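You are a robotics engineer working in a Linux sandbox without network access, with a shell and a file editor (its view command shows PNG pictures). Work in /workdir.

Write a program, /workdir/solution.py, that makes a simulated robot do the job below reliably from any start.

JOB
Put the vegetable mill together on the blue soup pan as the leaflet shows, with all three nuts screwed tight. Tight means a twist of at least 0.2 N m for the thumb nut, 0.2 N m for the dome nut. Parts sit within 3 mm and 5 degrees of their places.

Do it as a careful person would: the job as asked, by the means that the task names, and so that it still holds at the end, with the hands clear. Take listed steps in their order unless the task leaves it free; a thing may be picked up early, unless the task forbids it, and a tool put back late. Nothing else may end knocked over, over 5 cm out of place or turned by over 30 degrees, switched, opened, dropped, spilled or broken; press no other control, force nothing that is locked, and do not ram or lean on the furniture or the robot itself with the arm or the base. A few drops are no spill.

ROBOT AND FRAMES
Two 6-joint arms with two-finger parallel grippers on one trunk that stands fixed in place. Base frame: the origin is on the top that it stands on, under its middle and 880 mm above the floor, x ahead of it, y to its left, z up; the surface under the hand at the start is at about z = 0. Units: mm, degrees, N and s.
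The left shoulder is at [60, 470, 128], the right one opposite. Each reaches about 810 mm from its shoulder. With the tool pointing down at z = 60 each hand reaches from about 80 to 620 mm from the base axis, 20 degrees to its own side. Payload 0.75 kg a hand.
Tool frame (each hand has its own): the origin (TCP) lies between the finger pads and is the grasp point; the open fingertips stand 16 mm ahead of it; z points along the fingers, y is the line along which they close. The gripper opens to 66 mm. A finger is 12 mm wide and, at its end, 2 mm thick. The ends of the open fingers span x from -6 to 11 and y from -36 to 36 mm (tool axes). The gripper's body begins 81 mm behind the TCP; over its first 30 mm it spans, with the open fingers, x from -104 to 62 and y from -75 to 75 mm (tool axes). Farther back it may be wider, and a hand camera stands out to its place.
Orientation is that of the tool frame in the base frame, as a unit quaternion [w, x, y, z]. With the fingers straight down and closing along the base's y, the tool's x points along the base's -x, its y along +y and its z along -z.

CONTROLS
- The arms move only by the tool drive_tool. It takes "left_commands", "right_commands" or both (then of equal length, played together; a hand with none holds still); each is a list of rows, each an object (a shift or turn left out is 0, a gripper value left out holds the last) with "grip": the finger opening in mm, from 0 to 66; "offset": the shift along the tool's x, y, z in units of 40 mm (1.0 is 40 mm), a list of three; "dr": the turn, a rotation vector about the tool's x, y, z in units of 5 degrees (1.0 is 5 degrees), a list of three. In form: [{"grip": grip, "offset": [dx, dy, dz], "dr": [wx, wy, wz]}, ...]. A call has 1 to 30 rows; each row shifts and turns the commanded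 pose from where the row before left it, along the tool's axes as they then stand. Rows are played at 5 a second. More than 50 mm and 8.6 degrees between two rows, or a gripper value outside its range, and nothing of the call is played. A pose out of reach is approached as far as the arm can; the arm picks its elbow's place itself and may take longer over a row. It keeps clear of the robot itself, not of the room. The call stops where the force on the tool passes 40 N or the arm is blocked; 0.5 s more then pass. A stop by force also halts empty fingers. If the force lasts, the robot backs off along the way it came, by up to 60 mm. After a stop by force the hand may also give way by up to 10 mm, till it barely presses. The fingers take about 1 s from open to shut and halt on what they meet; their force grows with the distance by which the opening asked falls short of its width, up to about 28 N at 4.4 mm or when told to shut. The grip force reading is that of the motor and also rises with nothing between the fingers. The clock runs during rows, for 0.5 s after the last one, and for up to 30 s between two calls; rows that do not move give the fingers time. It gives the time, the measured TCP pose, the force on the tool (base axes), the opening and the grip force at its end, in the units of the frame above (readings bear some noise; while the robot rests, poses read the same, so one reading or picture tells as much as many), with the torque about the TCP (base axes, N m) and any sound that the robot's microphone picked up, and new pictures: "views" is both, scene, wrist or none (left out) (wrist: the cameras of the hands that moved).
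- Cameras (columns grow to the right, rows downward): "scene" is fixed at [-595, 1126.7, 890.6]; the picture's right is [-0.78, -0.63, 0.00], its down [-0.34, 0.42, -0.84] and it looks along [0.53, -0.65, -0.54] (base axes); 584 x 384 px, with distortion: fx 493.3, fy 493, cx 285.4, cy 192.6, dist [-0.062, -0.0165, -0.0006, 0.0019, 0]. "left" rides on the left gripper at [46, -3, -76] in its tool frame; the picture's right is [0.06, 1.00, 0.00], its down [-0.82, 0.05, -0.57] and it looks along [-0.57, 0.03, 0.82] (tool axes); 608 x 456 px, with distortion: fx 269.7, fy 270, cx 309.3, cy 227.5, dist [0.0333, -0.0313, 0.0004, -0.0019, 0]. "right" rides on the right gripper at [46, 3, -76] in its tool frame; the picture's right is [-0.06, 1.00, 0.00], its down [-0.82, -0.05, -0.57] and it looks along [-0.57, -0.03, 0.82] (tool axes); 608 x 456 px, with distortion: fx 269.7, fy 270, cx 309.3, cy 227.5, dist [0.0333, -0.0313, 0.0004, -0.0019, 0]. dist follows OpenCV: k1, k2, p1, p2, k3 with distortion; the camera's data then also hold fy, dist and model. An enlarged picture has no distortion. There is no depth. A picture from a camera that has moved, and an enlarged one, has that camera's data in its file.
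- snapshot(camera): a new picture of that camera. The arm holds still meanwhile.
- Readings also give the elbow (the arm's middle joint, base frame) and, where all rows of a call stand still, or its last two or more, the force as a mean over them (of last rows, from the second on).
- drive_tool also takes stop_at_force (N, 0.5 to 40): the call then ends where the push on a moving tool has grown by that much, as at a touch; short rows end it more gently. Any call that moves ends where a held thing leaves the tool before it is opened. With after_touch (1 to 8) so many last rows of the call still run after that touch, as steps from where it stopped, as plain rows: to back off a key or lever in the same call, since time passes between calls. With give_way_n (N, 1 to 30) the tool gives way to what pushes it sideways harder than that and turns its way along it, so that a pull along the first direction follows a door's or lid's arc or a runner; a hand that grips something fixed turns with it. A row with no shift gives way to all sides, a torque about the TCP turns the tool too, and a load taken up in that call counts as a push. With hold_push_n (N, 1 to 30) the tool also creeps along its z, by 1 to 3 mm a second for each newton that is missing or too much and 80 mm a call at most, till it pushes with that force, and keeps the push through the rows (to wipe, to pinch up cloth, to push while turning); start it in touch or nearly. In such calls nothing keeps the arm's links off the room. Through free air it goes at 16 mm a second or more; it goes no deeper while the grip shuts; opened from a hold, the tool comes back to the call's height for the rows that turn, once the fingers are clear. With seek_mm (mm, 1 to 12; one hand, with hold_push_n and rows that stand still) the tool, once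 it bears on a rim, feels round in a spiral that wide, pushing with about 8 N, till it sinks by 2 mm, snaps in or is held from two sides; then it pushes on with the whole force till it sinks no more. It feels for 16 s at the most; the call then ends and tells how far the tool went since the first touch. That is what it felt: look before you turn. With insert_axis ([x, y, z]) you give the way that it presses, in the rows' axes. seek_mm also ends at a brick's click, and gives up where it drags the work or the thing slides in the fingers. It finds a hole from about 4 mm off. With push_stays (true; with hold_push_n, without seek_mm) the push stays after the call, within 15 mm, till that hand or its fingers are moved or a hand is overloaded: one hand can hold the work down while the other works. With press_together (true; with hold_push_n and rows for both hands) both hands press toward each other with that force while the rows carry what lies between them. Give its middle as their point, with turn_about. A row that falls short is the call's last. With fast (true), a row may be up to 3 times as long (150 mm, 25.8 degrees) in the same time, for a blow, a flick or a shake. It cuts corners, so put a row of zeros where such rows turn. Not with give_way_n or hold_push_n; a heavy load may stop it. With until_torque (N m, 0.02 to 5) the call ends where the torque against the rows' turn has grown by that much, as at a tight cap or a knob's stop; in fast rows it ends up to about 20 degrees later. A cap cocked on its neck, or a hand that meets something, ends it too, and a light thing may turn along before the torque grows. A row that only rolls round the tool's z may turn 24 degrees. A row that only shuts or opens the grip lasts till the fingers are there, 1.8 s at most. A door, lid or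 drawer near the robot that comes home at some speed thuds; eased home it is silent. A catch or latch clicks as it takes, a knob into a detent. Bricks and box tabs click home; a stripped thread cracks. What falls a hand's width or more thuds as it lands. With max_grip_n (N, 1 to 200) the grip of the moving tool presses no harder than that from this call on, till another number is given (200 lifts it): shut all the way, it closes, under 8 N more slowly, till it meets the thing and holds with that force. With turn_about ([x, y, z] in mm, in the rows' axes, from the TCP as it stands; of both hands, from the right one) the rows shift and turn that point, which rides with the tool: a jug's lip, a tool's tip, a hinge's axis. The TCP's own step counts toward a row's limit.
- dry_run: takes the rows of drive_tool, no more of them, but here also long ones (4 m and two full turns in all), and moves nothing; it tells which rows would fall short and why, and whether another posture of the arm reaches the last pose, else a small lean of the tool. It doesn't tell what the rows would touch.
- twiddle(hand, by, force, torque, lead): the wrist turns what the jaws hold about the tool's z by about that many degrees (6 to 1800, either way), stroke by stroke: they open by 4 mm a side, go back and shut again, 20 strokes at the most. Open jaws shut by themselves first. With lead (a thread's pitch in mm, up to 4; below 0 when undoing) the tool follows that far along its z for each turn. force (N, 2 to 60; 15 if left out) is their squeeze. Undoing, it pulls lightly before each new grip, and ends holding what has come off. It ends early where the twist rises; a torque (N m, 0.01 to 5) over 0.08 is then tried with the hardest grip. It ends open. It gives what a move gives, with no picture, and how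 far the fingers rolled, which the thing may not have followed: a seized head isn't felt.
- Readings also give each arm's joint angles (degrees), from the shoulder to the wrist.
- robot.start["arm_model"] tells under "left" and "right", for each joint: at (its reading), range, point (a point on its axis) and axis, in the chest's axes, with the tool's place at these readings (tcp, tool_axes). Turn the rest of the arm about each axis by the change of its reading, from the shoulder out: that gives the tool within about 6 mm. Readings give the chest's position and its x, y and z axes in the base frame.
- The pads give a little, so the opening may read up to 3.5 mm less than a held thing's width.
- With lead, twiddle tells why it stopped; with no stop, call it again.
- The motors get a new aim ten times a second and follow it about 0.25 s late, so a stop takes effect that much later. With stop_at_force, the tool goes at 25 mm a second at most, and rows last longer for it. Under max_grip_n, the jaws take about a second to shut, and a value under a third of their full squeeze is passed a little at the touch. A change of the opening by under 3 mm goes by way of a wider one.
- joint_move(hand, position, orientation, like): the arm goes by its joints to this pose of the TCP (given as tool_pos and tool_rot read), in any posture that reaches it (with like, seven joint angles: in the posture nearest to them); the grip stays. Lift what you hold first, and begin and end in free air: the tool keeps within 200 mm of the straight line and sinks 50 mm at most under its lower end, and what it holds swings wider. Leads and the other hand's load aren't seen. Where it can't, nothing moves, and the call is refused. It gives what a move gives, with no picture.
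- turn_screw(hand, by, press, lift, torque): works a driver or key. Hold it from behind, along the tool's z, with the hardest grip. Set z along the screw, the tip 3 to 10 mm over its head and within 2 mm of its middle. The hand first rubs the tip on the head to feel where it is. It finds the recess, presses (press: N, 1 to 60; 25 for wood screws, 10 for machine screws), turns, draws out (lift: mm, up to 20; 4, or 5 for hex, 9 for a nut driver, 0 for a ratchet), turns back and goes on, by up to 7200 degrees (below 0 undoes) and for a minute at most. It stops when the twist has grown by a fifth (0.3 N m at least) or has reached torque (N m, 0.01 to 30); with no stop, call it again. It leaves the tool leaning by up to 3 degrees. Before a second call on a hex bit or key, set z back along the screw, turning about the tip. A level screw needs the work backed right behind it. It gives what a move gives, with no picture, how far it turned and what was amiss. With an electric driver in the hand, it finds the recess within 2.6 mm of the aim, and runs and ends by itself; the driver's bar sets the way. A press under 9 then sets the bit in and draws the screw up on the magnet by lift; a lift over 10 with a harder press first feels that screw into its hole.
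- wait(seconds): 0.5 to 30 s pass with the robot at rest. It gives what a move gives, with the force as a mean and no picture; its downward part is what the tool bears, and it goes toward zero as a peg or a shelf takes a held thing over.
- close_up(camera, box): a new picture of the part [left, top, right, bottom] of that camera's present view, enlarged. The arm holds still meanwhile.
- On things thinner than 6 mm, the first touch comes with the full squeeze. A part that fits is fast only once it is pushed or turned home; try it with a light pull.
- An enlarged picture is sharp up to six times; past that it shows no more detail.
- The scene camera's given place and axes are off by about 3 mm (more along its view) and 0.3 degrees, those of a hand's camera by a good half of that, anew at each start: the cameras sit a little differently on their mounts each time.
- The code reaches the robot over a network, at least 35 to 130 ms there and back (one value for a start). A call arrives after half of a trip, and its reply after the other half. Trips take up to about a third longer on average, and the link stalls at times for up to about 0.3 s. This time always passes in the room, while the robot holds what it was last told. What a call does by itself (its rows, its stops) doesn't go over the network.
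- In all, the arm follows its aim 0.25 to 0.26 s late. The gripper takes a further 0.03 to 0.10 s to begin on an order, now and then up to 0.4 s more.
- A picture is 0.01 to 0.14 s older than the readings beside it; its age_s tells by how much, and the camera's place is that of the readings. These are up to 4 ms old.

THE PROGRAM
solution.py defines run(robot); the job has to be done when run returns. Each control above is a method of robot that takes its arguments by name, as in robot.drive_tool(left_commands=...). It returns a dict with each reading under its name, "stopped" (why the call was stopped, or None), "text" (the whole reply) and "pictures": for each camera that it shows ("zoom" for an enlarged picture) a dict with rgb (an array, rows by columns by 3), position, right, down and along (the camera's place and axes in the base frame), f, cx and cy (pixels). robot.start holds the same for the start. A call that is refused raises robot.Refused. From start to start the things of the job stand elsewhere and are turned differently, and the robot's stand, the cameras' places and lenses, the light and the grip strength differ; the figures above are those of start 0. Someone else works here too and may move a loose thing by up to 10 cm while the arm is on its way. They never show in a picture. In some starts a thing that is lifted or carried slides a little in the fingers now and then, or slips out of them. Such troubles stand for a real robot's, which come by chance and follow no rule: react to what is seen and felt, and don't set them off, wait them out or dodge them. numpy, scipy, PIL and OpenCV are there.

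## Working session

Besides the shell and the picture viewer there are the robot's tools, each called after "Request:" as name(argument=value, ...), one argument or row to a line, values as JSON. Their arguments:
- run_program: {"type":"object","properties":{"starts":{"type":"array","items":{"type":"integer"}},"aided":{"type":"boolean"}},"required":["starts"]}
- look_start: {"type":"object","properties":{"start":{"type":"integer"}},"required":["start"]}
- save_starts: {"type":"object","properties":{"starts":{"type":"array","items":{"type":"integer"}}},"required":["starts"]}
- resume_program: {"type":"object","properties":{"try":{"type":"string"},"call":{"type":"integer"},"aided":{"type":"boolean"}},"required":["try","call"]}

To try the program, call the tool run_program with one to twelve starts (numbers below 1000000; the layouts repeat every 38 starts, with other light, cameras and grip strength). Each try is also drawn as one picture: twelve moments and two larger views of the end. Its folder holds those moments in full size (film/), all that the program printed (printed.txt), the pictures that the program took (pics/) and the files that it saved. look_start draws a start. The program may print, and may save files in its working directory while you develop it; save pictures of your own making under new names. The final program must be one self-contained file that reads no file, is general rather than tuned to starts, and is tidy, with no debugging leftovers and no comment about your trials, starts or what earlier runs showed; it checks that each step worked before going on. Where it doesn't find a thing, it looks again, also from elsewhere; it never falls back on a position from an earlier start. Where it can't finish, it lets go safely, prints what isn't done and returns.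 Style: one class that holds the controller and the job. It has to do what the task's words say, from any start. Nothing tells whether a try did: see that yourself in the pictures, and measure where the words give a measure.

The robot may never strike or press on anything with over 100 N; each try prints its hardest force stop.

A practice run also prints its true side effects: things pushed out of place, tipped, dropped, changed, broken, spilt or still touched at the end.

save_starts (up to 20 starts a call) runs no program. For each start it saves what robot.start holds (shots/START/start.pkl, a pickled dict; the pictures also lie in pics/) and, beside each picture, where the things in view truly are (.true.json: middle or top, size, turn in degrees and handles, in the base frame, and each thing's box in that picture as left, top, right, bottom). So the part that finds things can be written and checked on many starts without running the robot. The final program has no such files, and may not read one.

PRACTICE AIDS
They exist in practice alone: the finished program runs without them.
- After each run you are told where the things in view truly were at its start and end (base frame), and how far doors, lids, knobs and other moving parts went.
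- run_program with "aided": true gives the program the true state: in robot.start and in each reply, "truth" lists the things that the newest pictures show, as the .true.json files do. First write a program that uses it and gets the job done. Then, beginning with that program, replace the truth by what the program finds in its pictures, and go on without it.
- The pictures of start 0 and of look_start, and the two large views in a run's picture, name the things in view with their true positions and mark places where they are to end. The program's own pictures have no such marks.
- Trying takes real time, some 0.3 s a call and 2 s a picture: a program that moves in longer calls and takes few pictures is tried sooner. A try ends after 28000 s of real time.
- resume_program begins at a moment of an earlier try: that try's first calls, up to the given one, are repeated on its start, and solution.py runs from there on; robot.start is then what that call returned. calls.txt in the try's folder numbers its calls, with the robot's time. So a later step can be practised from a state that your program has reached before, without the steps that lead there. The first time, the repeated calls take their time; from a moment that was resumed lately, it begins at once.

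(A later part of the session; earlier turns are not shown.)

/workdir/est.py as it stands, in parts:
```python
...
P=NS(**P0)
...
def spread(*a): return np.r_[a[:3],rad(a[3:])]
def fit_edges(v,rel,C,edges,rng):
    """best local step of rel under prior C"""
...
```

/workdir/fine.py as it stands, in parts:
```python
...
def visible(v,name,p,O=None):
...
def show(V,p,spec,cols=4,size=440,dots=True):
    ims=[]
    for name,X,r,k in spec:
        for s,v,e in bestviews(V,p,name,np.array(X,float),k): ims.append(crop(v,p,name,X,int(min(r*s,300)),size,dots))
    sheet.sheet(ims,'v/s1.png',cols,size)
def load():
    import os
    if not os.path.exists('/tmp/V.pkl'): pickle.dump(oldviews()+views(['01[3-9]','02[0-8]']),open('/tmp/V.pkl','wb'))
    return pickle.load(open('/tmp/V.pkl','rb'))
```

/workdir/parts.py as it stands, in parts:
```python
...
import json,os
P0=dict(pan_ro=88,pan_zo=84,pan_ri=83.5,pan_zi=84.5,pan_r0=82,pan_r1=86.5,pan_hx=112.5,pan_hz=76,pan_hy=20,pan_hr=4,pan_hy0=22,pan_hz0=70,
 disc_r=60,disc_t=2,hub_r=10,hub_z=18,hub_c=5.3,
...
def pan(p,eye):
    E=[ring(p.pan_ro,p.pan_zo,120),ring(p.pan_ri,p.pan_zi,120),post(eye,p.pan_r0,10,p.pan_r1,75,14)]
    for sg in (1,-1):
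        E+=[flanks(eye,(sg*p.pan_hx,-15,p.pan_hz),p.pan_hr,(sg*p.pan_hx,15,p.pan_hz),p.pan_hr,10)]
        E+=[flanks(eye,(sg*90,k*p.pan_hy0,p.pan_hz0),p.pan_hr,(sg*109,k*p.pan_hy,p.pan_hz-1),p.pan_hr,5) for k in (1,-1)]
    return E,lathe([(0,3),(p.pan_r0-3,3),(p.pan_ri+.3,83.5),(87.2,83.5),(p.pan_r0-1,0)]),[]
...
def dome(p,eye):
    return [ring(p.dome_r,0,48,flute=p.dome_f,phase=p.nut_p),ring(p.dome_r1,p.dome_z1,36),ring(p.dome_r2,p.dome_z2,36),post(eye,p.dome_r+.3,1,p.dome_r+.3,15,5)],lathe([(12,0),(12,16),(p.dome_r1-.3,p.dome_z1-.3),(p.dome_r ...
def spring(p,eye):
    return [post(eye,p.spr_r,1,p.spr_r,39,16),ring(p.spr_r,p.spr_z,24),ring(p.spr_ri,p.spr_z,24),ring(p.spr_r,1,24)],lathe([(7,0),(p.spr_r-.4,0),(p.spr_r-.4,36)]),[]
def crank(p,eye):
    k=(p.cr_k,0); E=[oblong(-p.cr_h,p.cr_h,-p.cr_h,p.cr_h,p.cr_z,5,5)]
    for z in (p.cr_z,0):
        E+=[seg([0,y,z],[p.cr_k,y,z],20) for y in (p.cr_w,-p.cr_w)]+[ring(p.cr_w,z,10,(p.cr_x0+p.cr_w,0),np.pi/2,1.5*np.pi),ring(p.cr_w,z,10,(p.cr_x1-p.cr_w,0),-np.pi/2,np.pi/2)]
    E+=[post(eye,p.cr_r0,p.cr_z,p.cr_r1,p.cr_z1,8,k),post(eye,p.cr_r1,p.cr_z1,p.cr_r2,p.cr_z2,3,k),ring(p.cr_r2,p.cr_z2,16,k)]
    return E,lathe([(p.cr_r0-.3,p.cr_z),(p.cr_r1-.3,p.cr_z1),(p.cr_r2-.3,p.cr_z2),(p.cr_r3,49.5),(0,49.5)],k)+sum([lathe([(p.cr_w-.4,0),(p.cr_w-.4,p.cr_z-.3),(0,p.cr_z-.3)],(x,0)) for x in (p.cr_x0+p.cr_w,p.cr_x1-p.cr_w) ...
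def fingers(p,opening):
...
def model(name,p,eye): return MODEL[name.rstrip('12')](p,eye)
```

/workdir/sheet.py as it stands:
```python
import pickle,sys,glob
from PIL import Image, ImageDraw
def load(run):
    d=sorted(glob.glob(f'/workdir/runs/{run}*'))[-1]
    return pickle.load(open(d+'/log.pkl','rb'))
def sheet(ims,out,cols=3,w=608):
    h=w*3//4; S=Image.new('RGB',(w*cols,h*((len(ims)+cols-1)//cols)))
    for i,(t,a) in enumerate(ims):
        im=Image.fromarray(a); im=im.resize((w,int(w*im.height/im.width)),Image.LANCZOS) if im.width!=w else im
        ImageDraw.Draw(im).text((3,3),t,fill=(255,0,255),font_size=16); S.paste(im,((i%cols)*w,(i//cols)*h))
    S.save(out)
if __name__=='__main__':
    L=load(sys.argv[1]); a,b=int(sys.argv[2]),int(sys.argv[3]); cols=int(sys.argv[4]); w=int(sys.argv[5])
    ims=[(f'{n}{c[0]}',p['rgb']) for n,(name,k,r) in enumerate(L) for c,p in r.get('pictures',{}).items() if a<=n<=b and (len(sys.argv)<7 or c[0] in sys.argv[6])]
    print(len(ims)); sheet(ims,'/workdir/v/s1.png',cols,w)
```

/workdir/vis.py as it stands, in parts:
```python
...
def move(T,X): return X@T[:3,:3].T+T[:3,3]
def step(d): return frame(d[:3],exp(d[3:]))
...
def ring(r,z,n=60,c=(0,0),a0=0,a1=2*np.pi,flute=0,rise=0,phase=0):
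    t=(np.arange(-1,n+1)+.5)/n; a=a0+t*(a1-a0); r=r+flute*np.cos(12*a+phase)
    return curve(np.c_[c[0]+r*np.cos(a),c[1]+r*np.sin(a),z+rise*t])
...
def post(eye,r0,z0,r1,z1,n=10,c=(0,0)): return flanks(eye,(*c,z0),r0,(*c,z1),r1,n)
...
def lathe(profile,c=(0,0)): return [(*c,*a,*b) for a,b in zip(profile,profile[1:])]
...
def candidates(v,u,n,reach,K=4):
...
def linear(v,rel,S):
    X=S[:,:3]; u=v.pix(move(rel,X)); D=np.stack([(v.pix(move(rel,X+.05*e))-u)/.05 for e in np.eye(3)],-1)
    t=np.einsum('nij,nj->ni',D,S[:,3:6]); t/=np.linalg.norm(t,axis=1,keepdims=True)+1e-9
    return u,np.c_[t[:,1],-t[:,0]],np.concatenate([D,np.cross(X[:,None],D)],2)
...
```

View /workdir/v/s1.png

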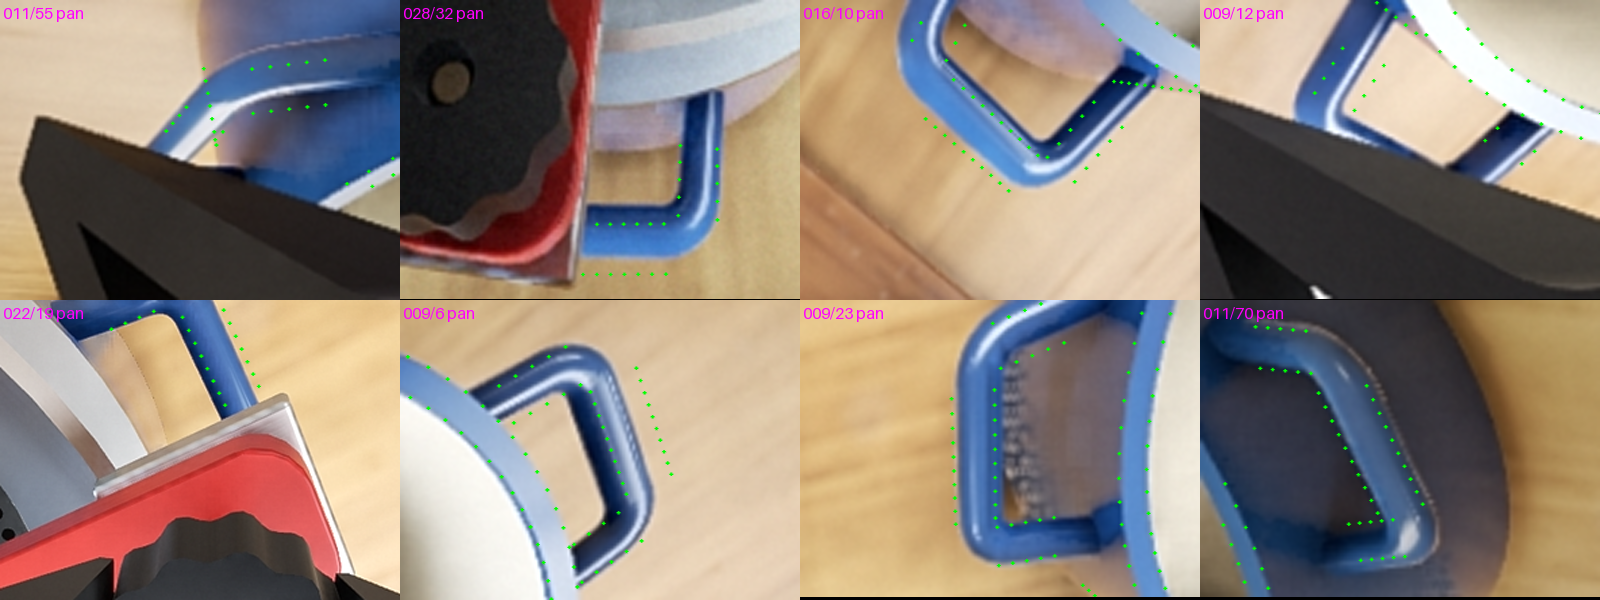

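```bash
cd /workdir && cat >> fine.py <<'E'
def tune(V,p,name,keys,sd=2.,rounds=(1.2,.8,.5,.35),pose=(.5,.5,.5,.3,.3,.5),minscale=1.,top=60):
    rng=np.random.default_rng(0); W=[]
    for v in V:
        if name in v.est:
            S,ok,rel=visible(v,name,p)
            if ok.sum()>15:
                sc=v.f[0]/np.median(move(rel,S[ok,:3])[:,2])
                if sc>minscale: W.append((sc*np.sqrt(ok.mean()),v))
    W=[v for _,v in sorted(W,key=lambda x:-x[0])[:top]]
    for it,tol in enumerate(rounds):
        rows=[]
        for v in W:
            if pose:
                def edges(rel):
                    S,ok,_=visible(v,name,p,v.T@rel); return S[ok]
                r=fit_edges(v,inv(v.T)@v.est[name],np.diag(spread(*pose)**2),edges,rng)
                if r is None or r.quality<.3: continue
                O=v.est[name]@step(r.step); v.q=r.quality
            else: O=v.est[name]
            v.fit=O; S,ok,rel=visible(v,name,p,O)
            if ok.sum()<8: continue
            u,n,D=linear(v,rel,S[ok]); J=np.einsum('ni,nij->nj',n,D); Jp=np.zeros((ok.sum(),len(keys)))
            for i,k in enumerate(keys):
                q=NS(**vars(p)); setattr(q,k,getattr(p,k)+.01); Jp[:,i]=np.nan_to_num((J[:,:3]*(np.vstack(model(name,q,inv(rel)[:3,3])[0])[ok,:3]-S[ok,:3])).sum(1)/.01)
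            m=np.abs(Jp).sum(1)>1e-6
            if not m.any(): continue
            sc=v.f[0]/move(rel,S[ok,:3])[m,2]; off,pk=candidates(v,u[m],n[m],int(min(60,3*max(sd,1)*sc.mean()+3)),6)
            rows.append((Jp[m],off,pk**2/(pk**2+100),np.hypot(.6,tol*sc)))
        Jp,off,pk,t=[np.concatenate(x) for x in zip(*rows)]
        f=lambda z:(pk*np.exp(-((off-(Jp@z)[:,None])/t[:,None])**2/2)).max(1).mean()
        Z=np.zeros((1,len(keys))); s=sd/(1+it)
        for g in range(9):
            Z=np.vstack([Z,Z[rng.integers(0,len(Z),150)]+rng.normal(size=(150,len(keys)))*s*(rng.random((150,len(keys)))<.5)]); F=np.array([f(z) for z in Z])-.0003*(Z*Z).sum(1); Z=Z[np.argsort(-F)[:8]]; s*=.7
        for k,d in zip(keys,Z[0]): setattr(p,k,round(getattr(p,k)+d,2))
        print(name,len(rows),'%.3f -> %.3f'%(f(Z[0]*0),f(Z[0])),' '.join(f'{k}={getattr(p,k):.1f}' for k in keys),flush=True)
    for v in W:
        if hasattr(v,'fit'): v.est=dict(v.est); v.est[name]=v.fit; del v.fit
def keep(p): json.dump(vars(p),open('/workdir/dims.json','w'))
E
python3 - <<'E' 2>&1 | tail -12
import sys; sys.path.insert(0,'/workdir')
from fine import *
V=load(); P.pan_hx=108; P.pan_hy=20; P.pan_hy0=22.5
tune(V,P,'pan',['pan_hx','pan_hz','pan_hy','pan_hr','pan_hy0','pan_hz0'],rounds=(1.2,.8,.5,.4,.4),pose=(.7,.7,.3,.2,.2,.8),minscale=.8,top=90)
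tune(V,P,'pan',['pan_ro','pan_ri','pan_zo','pan_zi','pan_r0','pan_r1'],sd=1,rounds=(.8,.5,.4),pose=None,minscale=.8,top=90)
show(V,P,[('pan',(105,0,72),42,4),('pan',(-105,0,72),42,4),('pan',(0,85,40),110,2),('pan',(0,-85,40),110,2)],size=360); keep(P)
E
```

```text
pan 68 0.669 -> 0.730 pan_hx=108.7 pan_hz=68.9 pan_hy=19.1 pan_hr=4.2 pan_hy0=23.1 pan_hz0=69.4
pan 68 0.783 -> 0.797 pan_hx=108.8 pan_hz=68.8 pan_hy=19.4 pan_hr=4.2 pan_hy0=23.0 pan_hz0=68.4
pan 68 0.764 -> 0.768 pan_hx=108.8 pan_hz=68.7 pan_hy=19.4 pan_hr=4.2 pan_hy0=23.0 pan_hz0=68.1
pan 68 0.754 -> 0.757 pan_hx=108.8 pan_hz=68.6 pan_hy=19.5 pan_hr=4.2 pan_hy0=22.9 pan_hz0=67.9
pan 68 0.757 -> 0.759 pan_hx=108.8 pan_hz=68.6 pan_hy=19.5 pan_hr=4.2 pan_hy0=23.0 pan_hz0=67.7
pan 68 0.801 -> 0.803 pan_ro=87.8 pan_ri=82.7 pan_zo=85.2 pan_zi=84.9 pan_r0=83.2 pan_r1=86.7
pan 68 0.767 -> 0.768 pan_ro=87.8 pan_ri=82.7 pan_zo=85.1 pan_zi=85.0 pan_r0=83.2 pan_r1=86.7
pan 68 0.755 -> 0.755 pan_ro=87.8 pan_ri=82.7 pan_zo=85.1 pan_zi=85.0 pan_r0=83.2 pan_r1=86.7
```

View /workdir/v/s1.png

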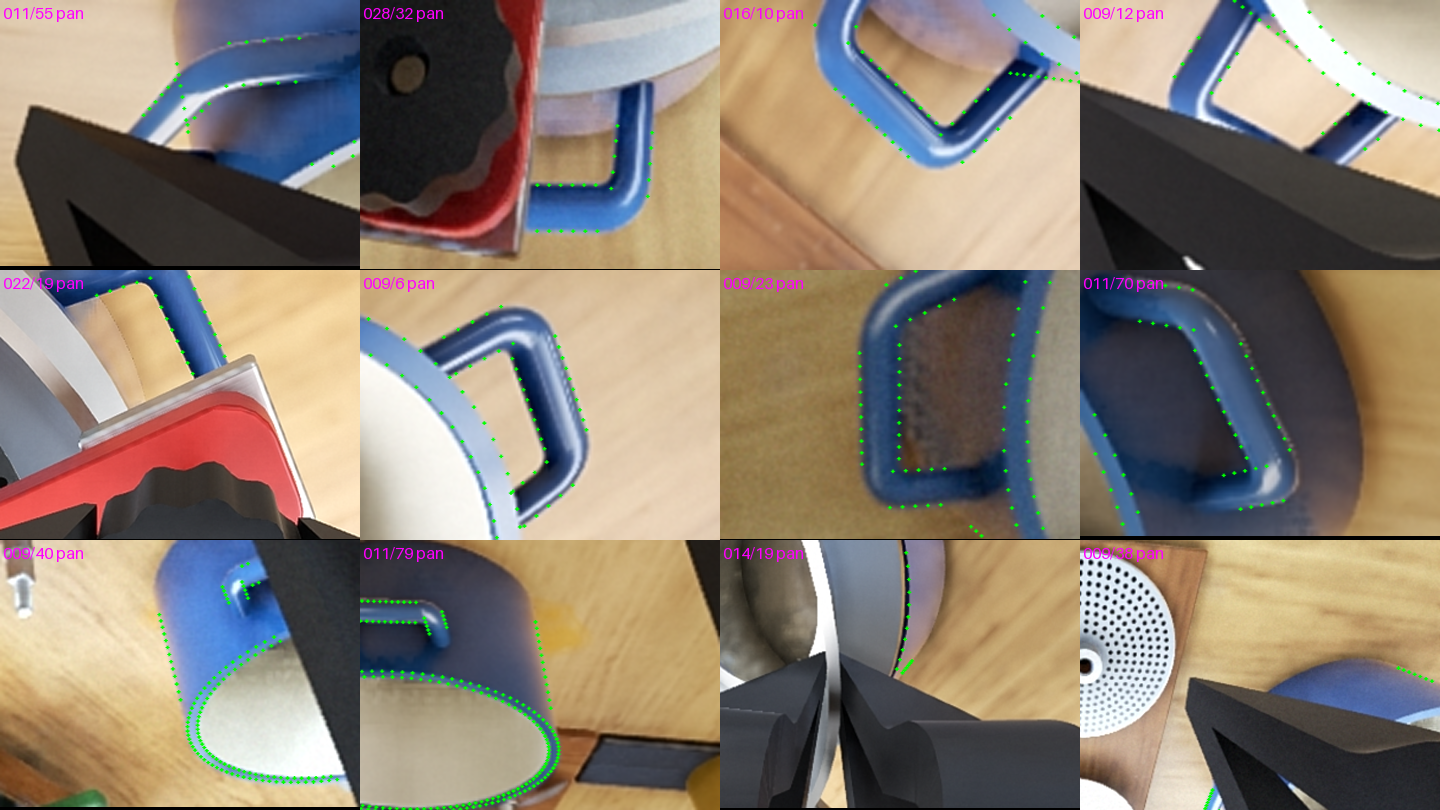

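```bash
cd /workdir && sed -i 's/post(eye,p.pan_r0,10,p.pan_r1,75,14)\]/post(eye,p.pan_r0,10,p.pan_r1,75,14),ring(p.pan_rb,p.pan_zb,60)]/; s/^P0=dict(/P0=dict(pan_rb=82.6,pan_zb=6,/' parts.py && python3 - <<'E' 2>&1 | tail -22
import sys; sys.path.insert(0,'/workdir')
from fine import *
V=load()
tune(V,P,'pan',['pan_rb','pan_zb'],sd=1.5,rounds=(1,.7,.5),pose=(.7,.7,.3,.2,.2,.8),minscale=.8,top=90); keep(P)
show(V,P,[('dome',(0,0,10),22,5),('nut1',(0,0,10),22,3),('nut2',(0,0,10),22,2),('spring',(0,0,20),30,5),('crank',(66,0,30),35,5)],cols=5,size=340)
E
```

```text
pan 73 0.699 -> 0.747 pan_rb=83.2 pan_zb=6.1
pan 74 0.721 -> 0.734 pan_rb=83.3 pan_zb=6.0
pan 74 0.714 -> 0.718 pan_rb=83.4 pan_zb=5.9
```

View /workdir/v/s1.png

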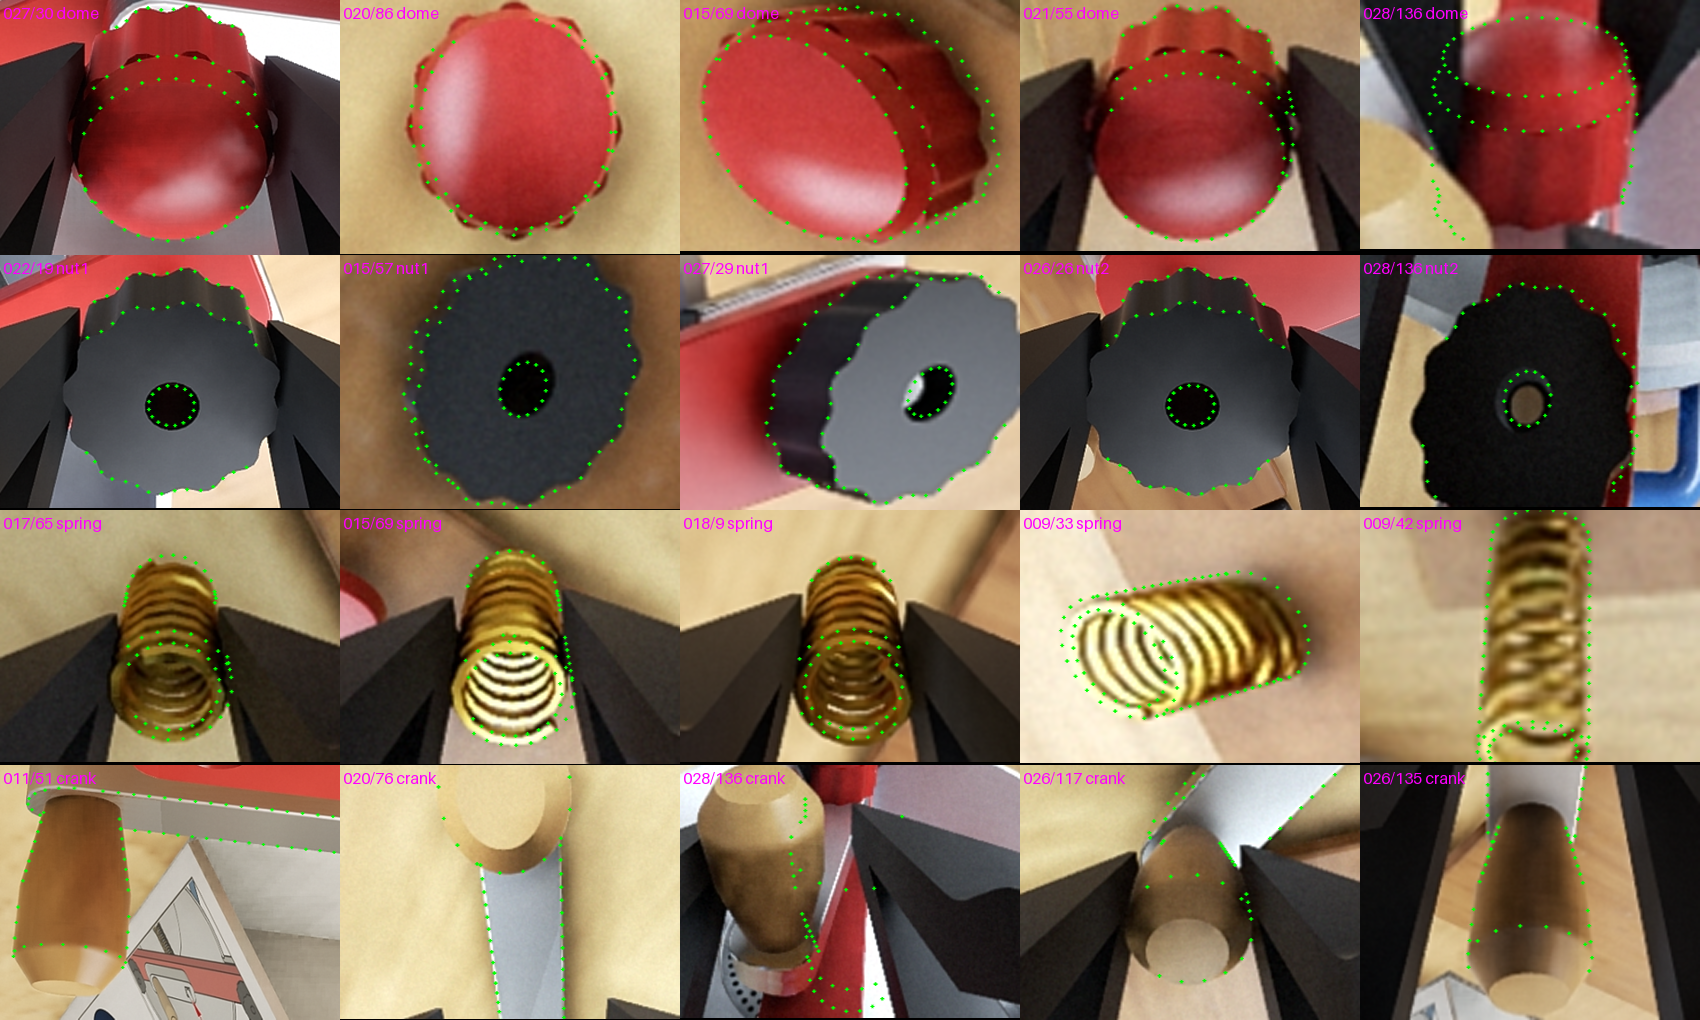

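```bash
cd /workdir && python3 - <<'E'
s=open('parts.py').read()
s=s.replace("P0=dict(","P0=dict(dome_z0=3,cr_z3=50,spr_z0=1,spr_rt=9,")
s=s.replace("[ring(p.dome_r,0,48,flute=p.dome_f,phase=p.nut_p),ring(p.dome_r1,p.dome_z1,36),ring(p.dome_r2,p.dome_z2,36),post(eye,p.dome_r+.3,1,p.dome_r+.3,15,5)],lathe([(12,0),(12,16),(p.dome_r1-.3,p.dome_z1-.3),(p.dome_r2-.3,p.dome_z2-.3),(0,p.dome_z2-.3)])",
"[ring(p.dome_r,p.dome_z0,48,flute=p.dome_f,phase=p.nut_p),ring(p.dome_r1,p.dome_z1,36),ring(p.dome_r2,p.dome_z2,36),post(eye,p.dome_r+.3,p.dome_z0+1,p.dome_r+.3,14,5)],lathe([(12,p.dome_z0),(12,p.dome_z1-1),(p.dome_r2-.3,p.dome_z2-.3),(0,p.dome_z2-.3)])")
s=s.replace("ring(p.cr_r2,p.cr_z2,16,k)]","ring(p.cr_r2,p.cr_z2,16,k),ring(p.cr_r3,p.cr_z3,14,k),ring(p.cr_r0,p.cr_z,12,k)]").replace("(p.cr_r3,49.5),(0,49.5)","(p.cr_r3-.3,p.cr_z3-.3),(0,p.cr_z3-.3)")
s=s.replace("ring(p.spr_r,p.spr_z,24),ring(p.spr_ri,p.spr_z,24),ring(p.spr_r,1,24)","ring(p.spr_rt,p.spr_z,24),ring(p.spr_ri,p.spr_z,24),ring(p.spr_r,p.spr_z0,24)")
open('parts.py','w').write(s)
E
python3 - <<'E' 2>&1 | awk 'NR%4==0'
import sys; sys.path.insert(0,'/workdir')
from fine import *
V=load(); V=[v for v in V if v.tag not in('028/136',)]
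R=(.8,.5,.35,.25)
tune(V,P,'dome',['dome_z0','dome_r','dome_f','dome_r1','dome_z1','dome_r2','dome_z2'],sd=1.2,rounds=R,pose=(1,1,.3,1,1,8),minscale=1.3)
tune(V,P,'nut1',['nut_z0','nut_r','nut_f','nut_h'],sd=.6,rounds=R,pose=(.7,.7,.3,1,1,5),minscale=1.3)
tune(V,P,'spring',['spr_r','spr_rt','spr_ri','spr_z','spr_z0'],sd=1,rounds=R,pose=(.7,.7,.2,.5,.5,.1),minscale=1.3)
tune(V,P,'crank',['cr_w','cr_x0','cr_x1','cr_z','cr_h','cr_k','cr_r0','cr_r1','cr_z1','cr_r2','cr_z2','cr_r3','cr_z3'],sd=.7,rounds=R,pose=(1,1,.5,1,1,1),minscale=1.3)
keep(P)
show(V,P,[('dome',(0,0,10),22,5),('spring',(0,0,20),30,5),('crank',(66,0,30),35,3),('crank',(0,0,10),25,2)],cols=5,size=340)
E
```

```text
dome 56 0.709 -> 0.710 dome_z0=2.7 dome_r=12.5 dome_f=0.4 dome_r1=12.4 dome_z1=15.8 dome_r2=11.0 dome_z2=19.6
nut1 48 0.854 -> 0.855 nut_z0=5.2 nut_r=13.0 nut_f=0.5 nut_h=3.1
spring 21 0.738 -> 0.739 spr_r=8.9 spr_rt=7.2 spr_ri=7.2 spr_z=39.1 spr_z0=4.3
crank 38 0.705 -> 0.706 cr_w=10.5 cr_x0=-12.3 cr_x1=78.5 cr_z=11.1 cr_h=4.0 cr_k=66.5 cr_r0=7.8 cr_r1=11.4 cr_z1=29.9 cr_r2=11.4 cr_z2=44.2 cr_r3=7.1 cr_z3=50.1
```

View /workdir/v/s1.png

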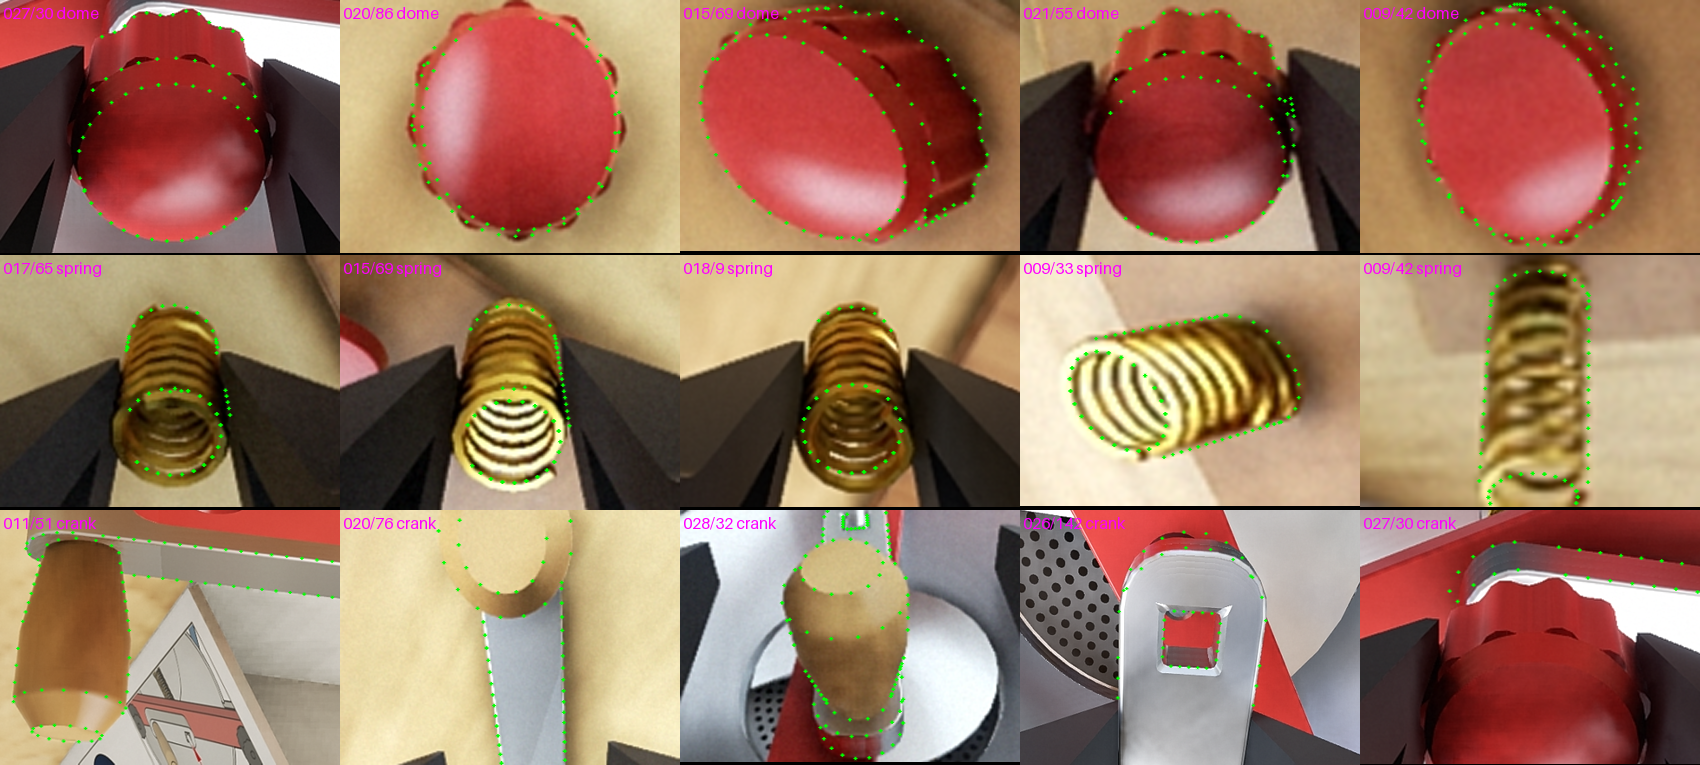

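```bash
cd /workdir && python3 - <<'E' 2>&1 | awk 'NR%4==0'
import sys; sys.path.insert(0,'/workdir')
from fine import *
V=load(); V=[v for v in V if v.tag not in('028/136',)]
R=(.8,.5,.35,.25); P.spr_rt=8.9; P.spr_z=38.3; P.spr_z0=3
tune(V,P,'paddle',['pad_cr','pad_cz','pad_r','pad_z1','pad_z2','pad_s','pad_tr','pad_b0','pad_b1','pad_br'],sd=1,rounds=R,pose=(.7,.7,.3,.5,.5,1),minscale=1.1)
tune(V,P,'bowl',['h_y0','h_y1','h_w','h_z','h_z0'],sd=2,rounds=(1.5,1,.7,.5),pose=(.7,.7,.3,.3,.3,.5),minscale=.8,top=100)
keep(P)
show(V,P,[('paddle',(0,0,25),70,5),('paddle',(0,0,85),25,5),('bowl',(0,-150,70),60,5)],cols=5,size=340)
E
```

```text
paddle 58 0.795 -> 0.795 pad_cr=10.7 pad_cz=25.8 pad_r=5.5 pad_z1=78.4 pad_z2=88.8 pad_s=3.6 pad_tr=2.9 pad_b0=3.6 pad_b1=24.4 pad_br=56.0
bowl 47 0.643 -> 0.646 h_y0=113.2 h_y1=184.4 h_w=11.0 h_z=72.6 h_z0=60.7
```

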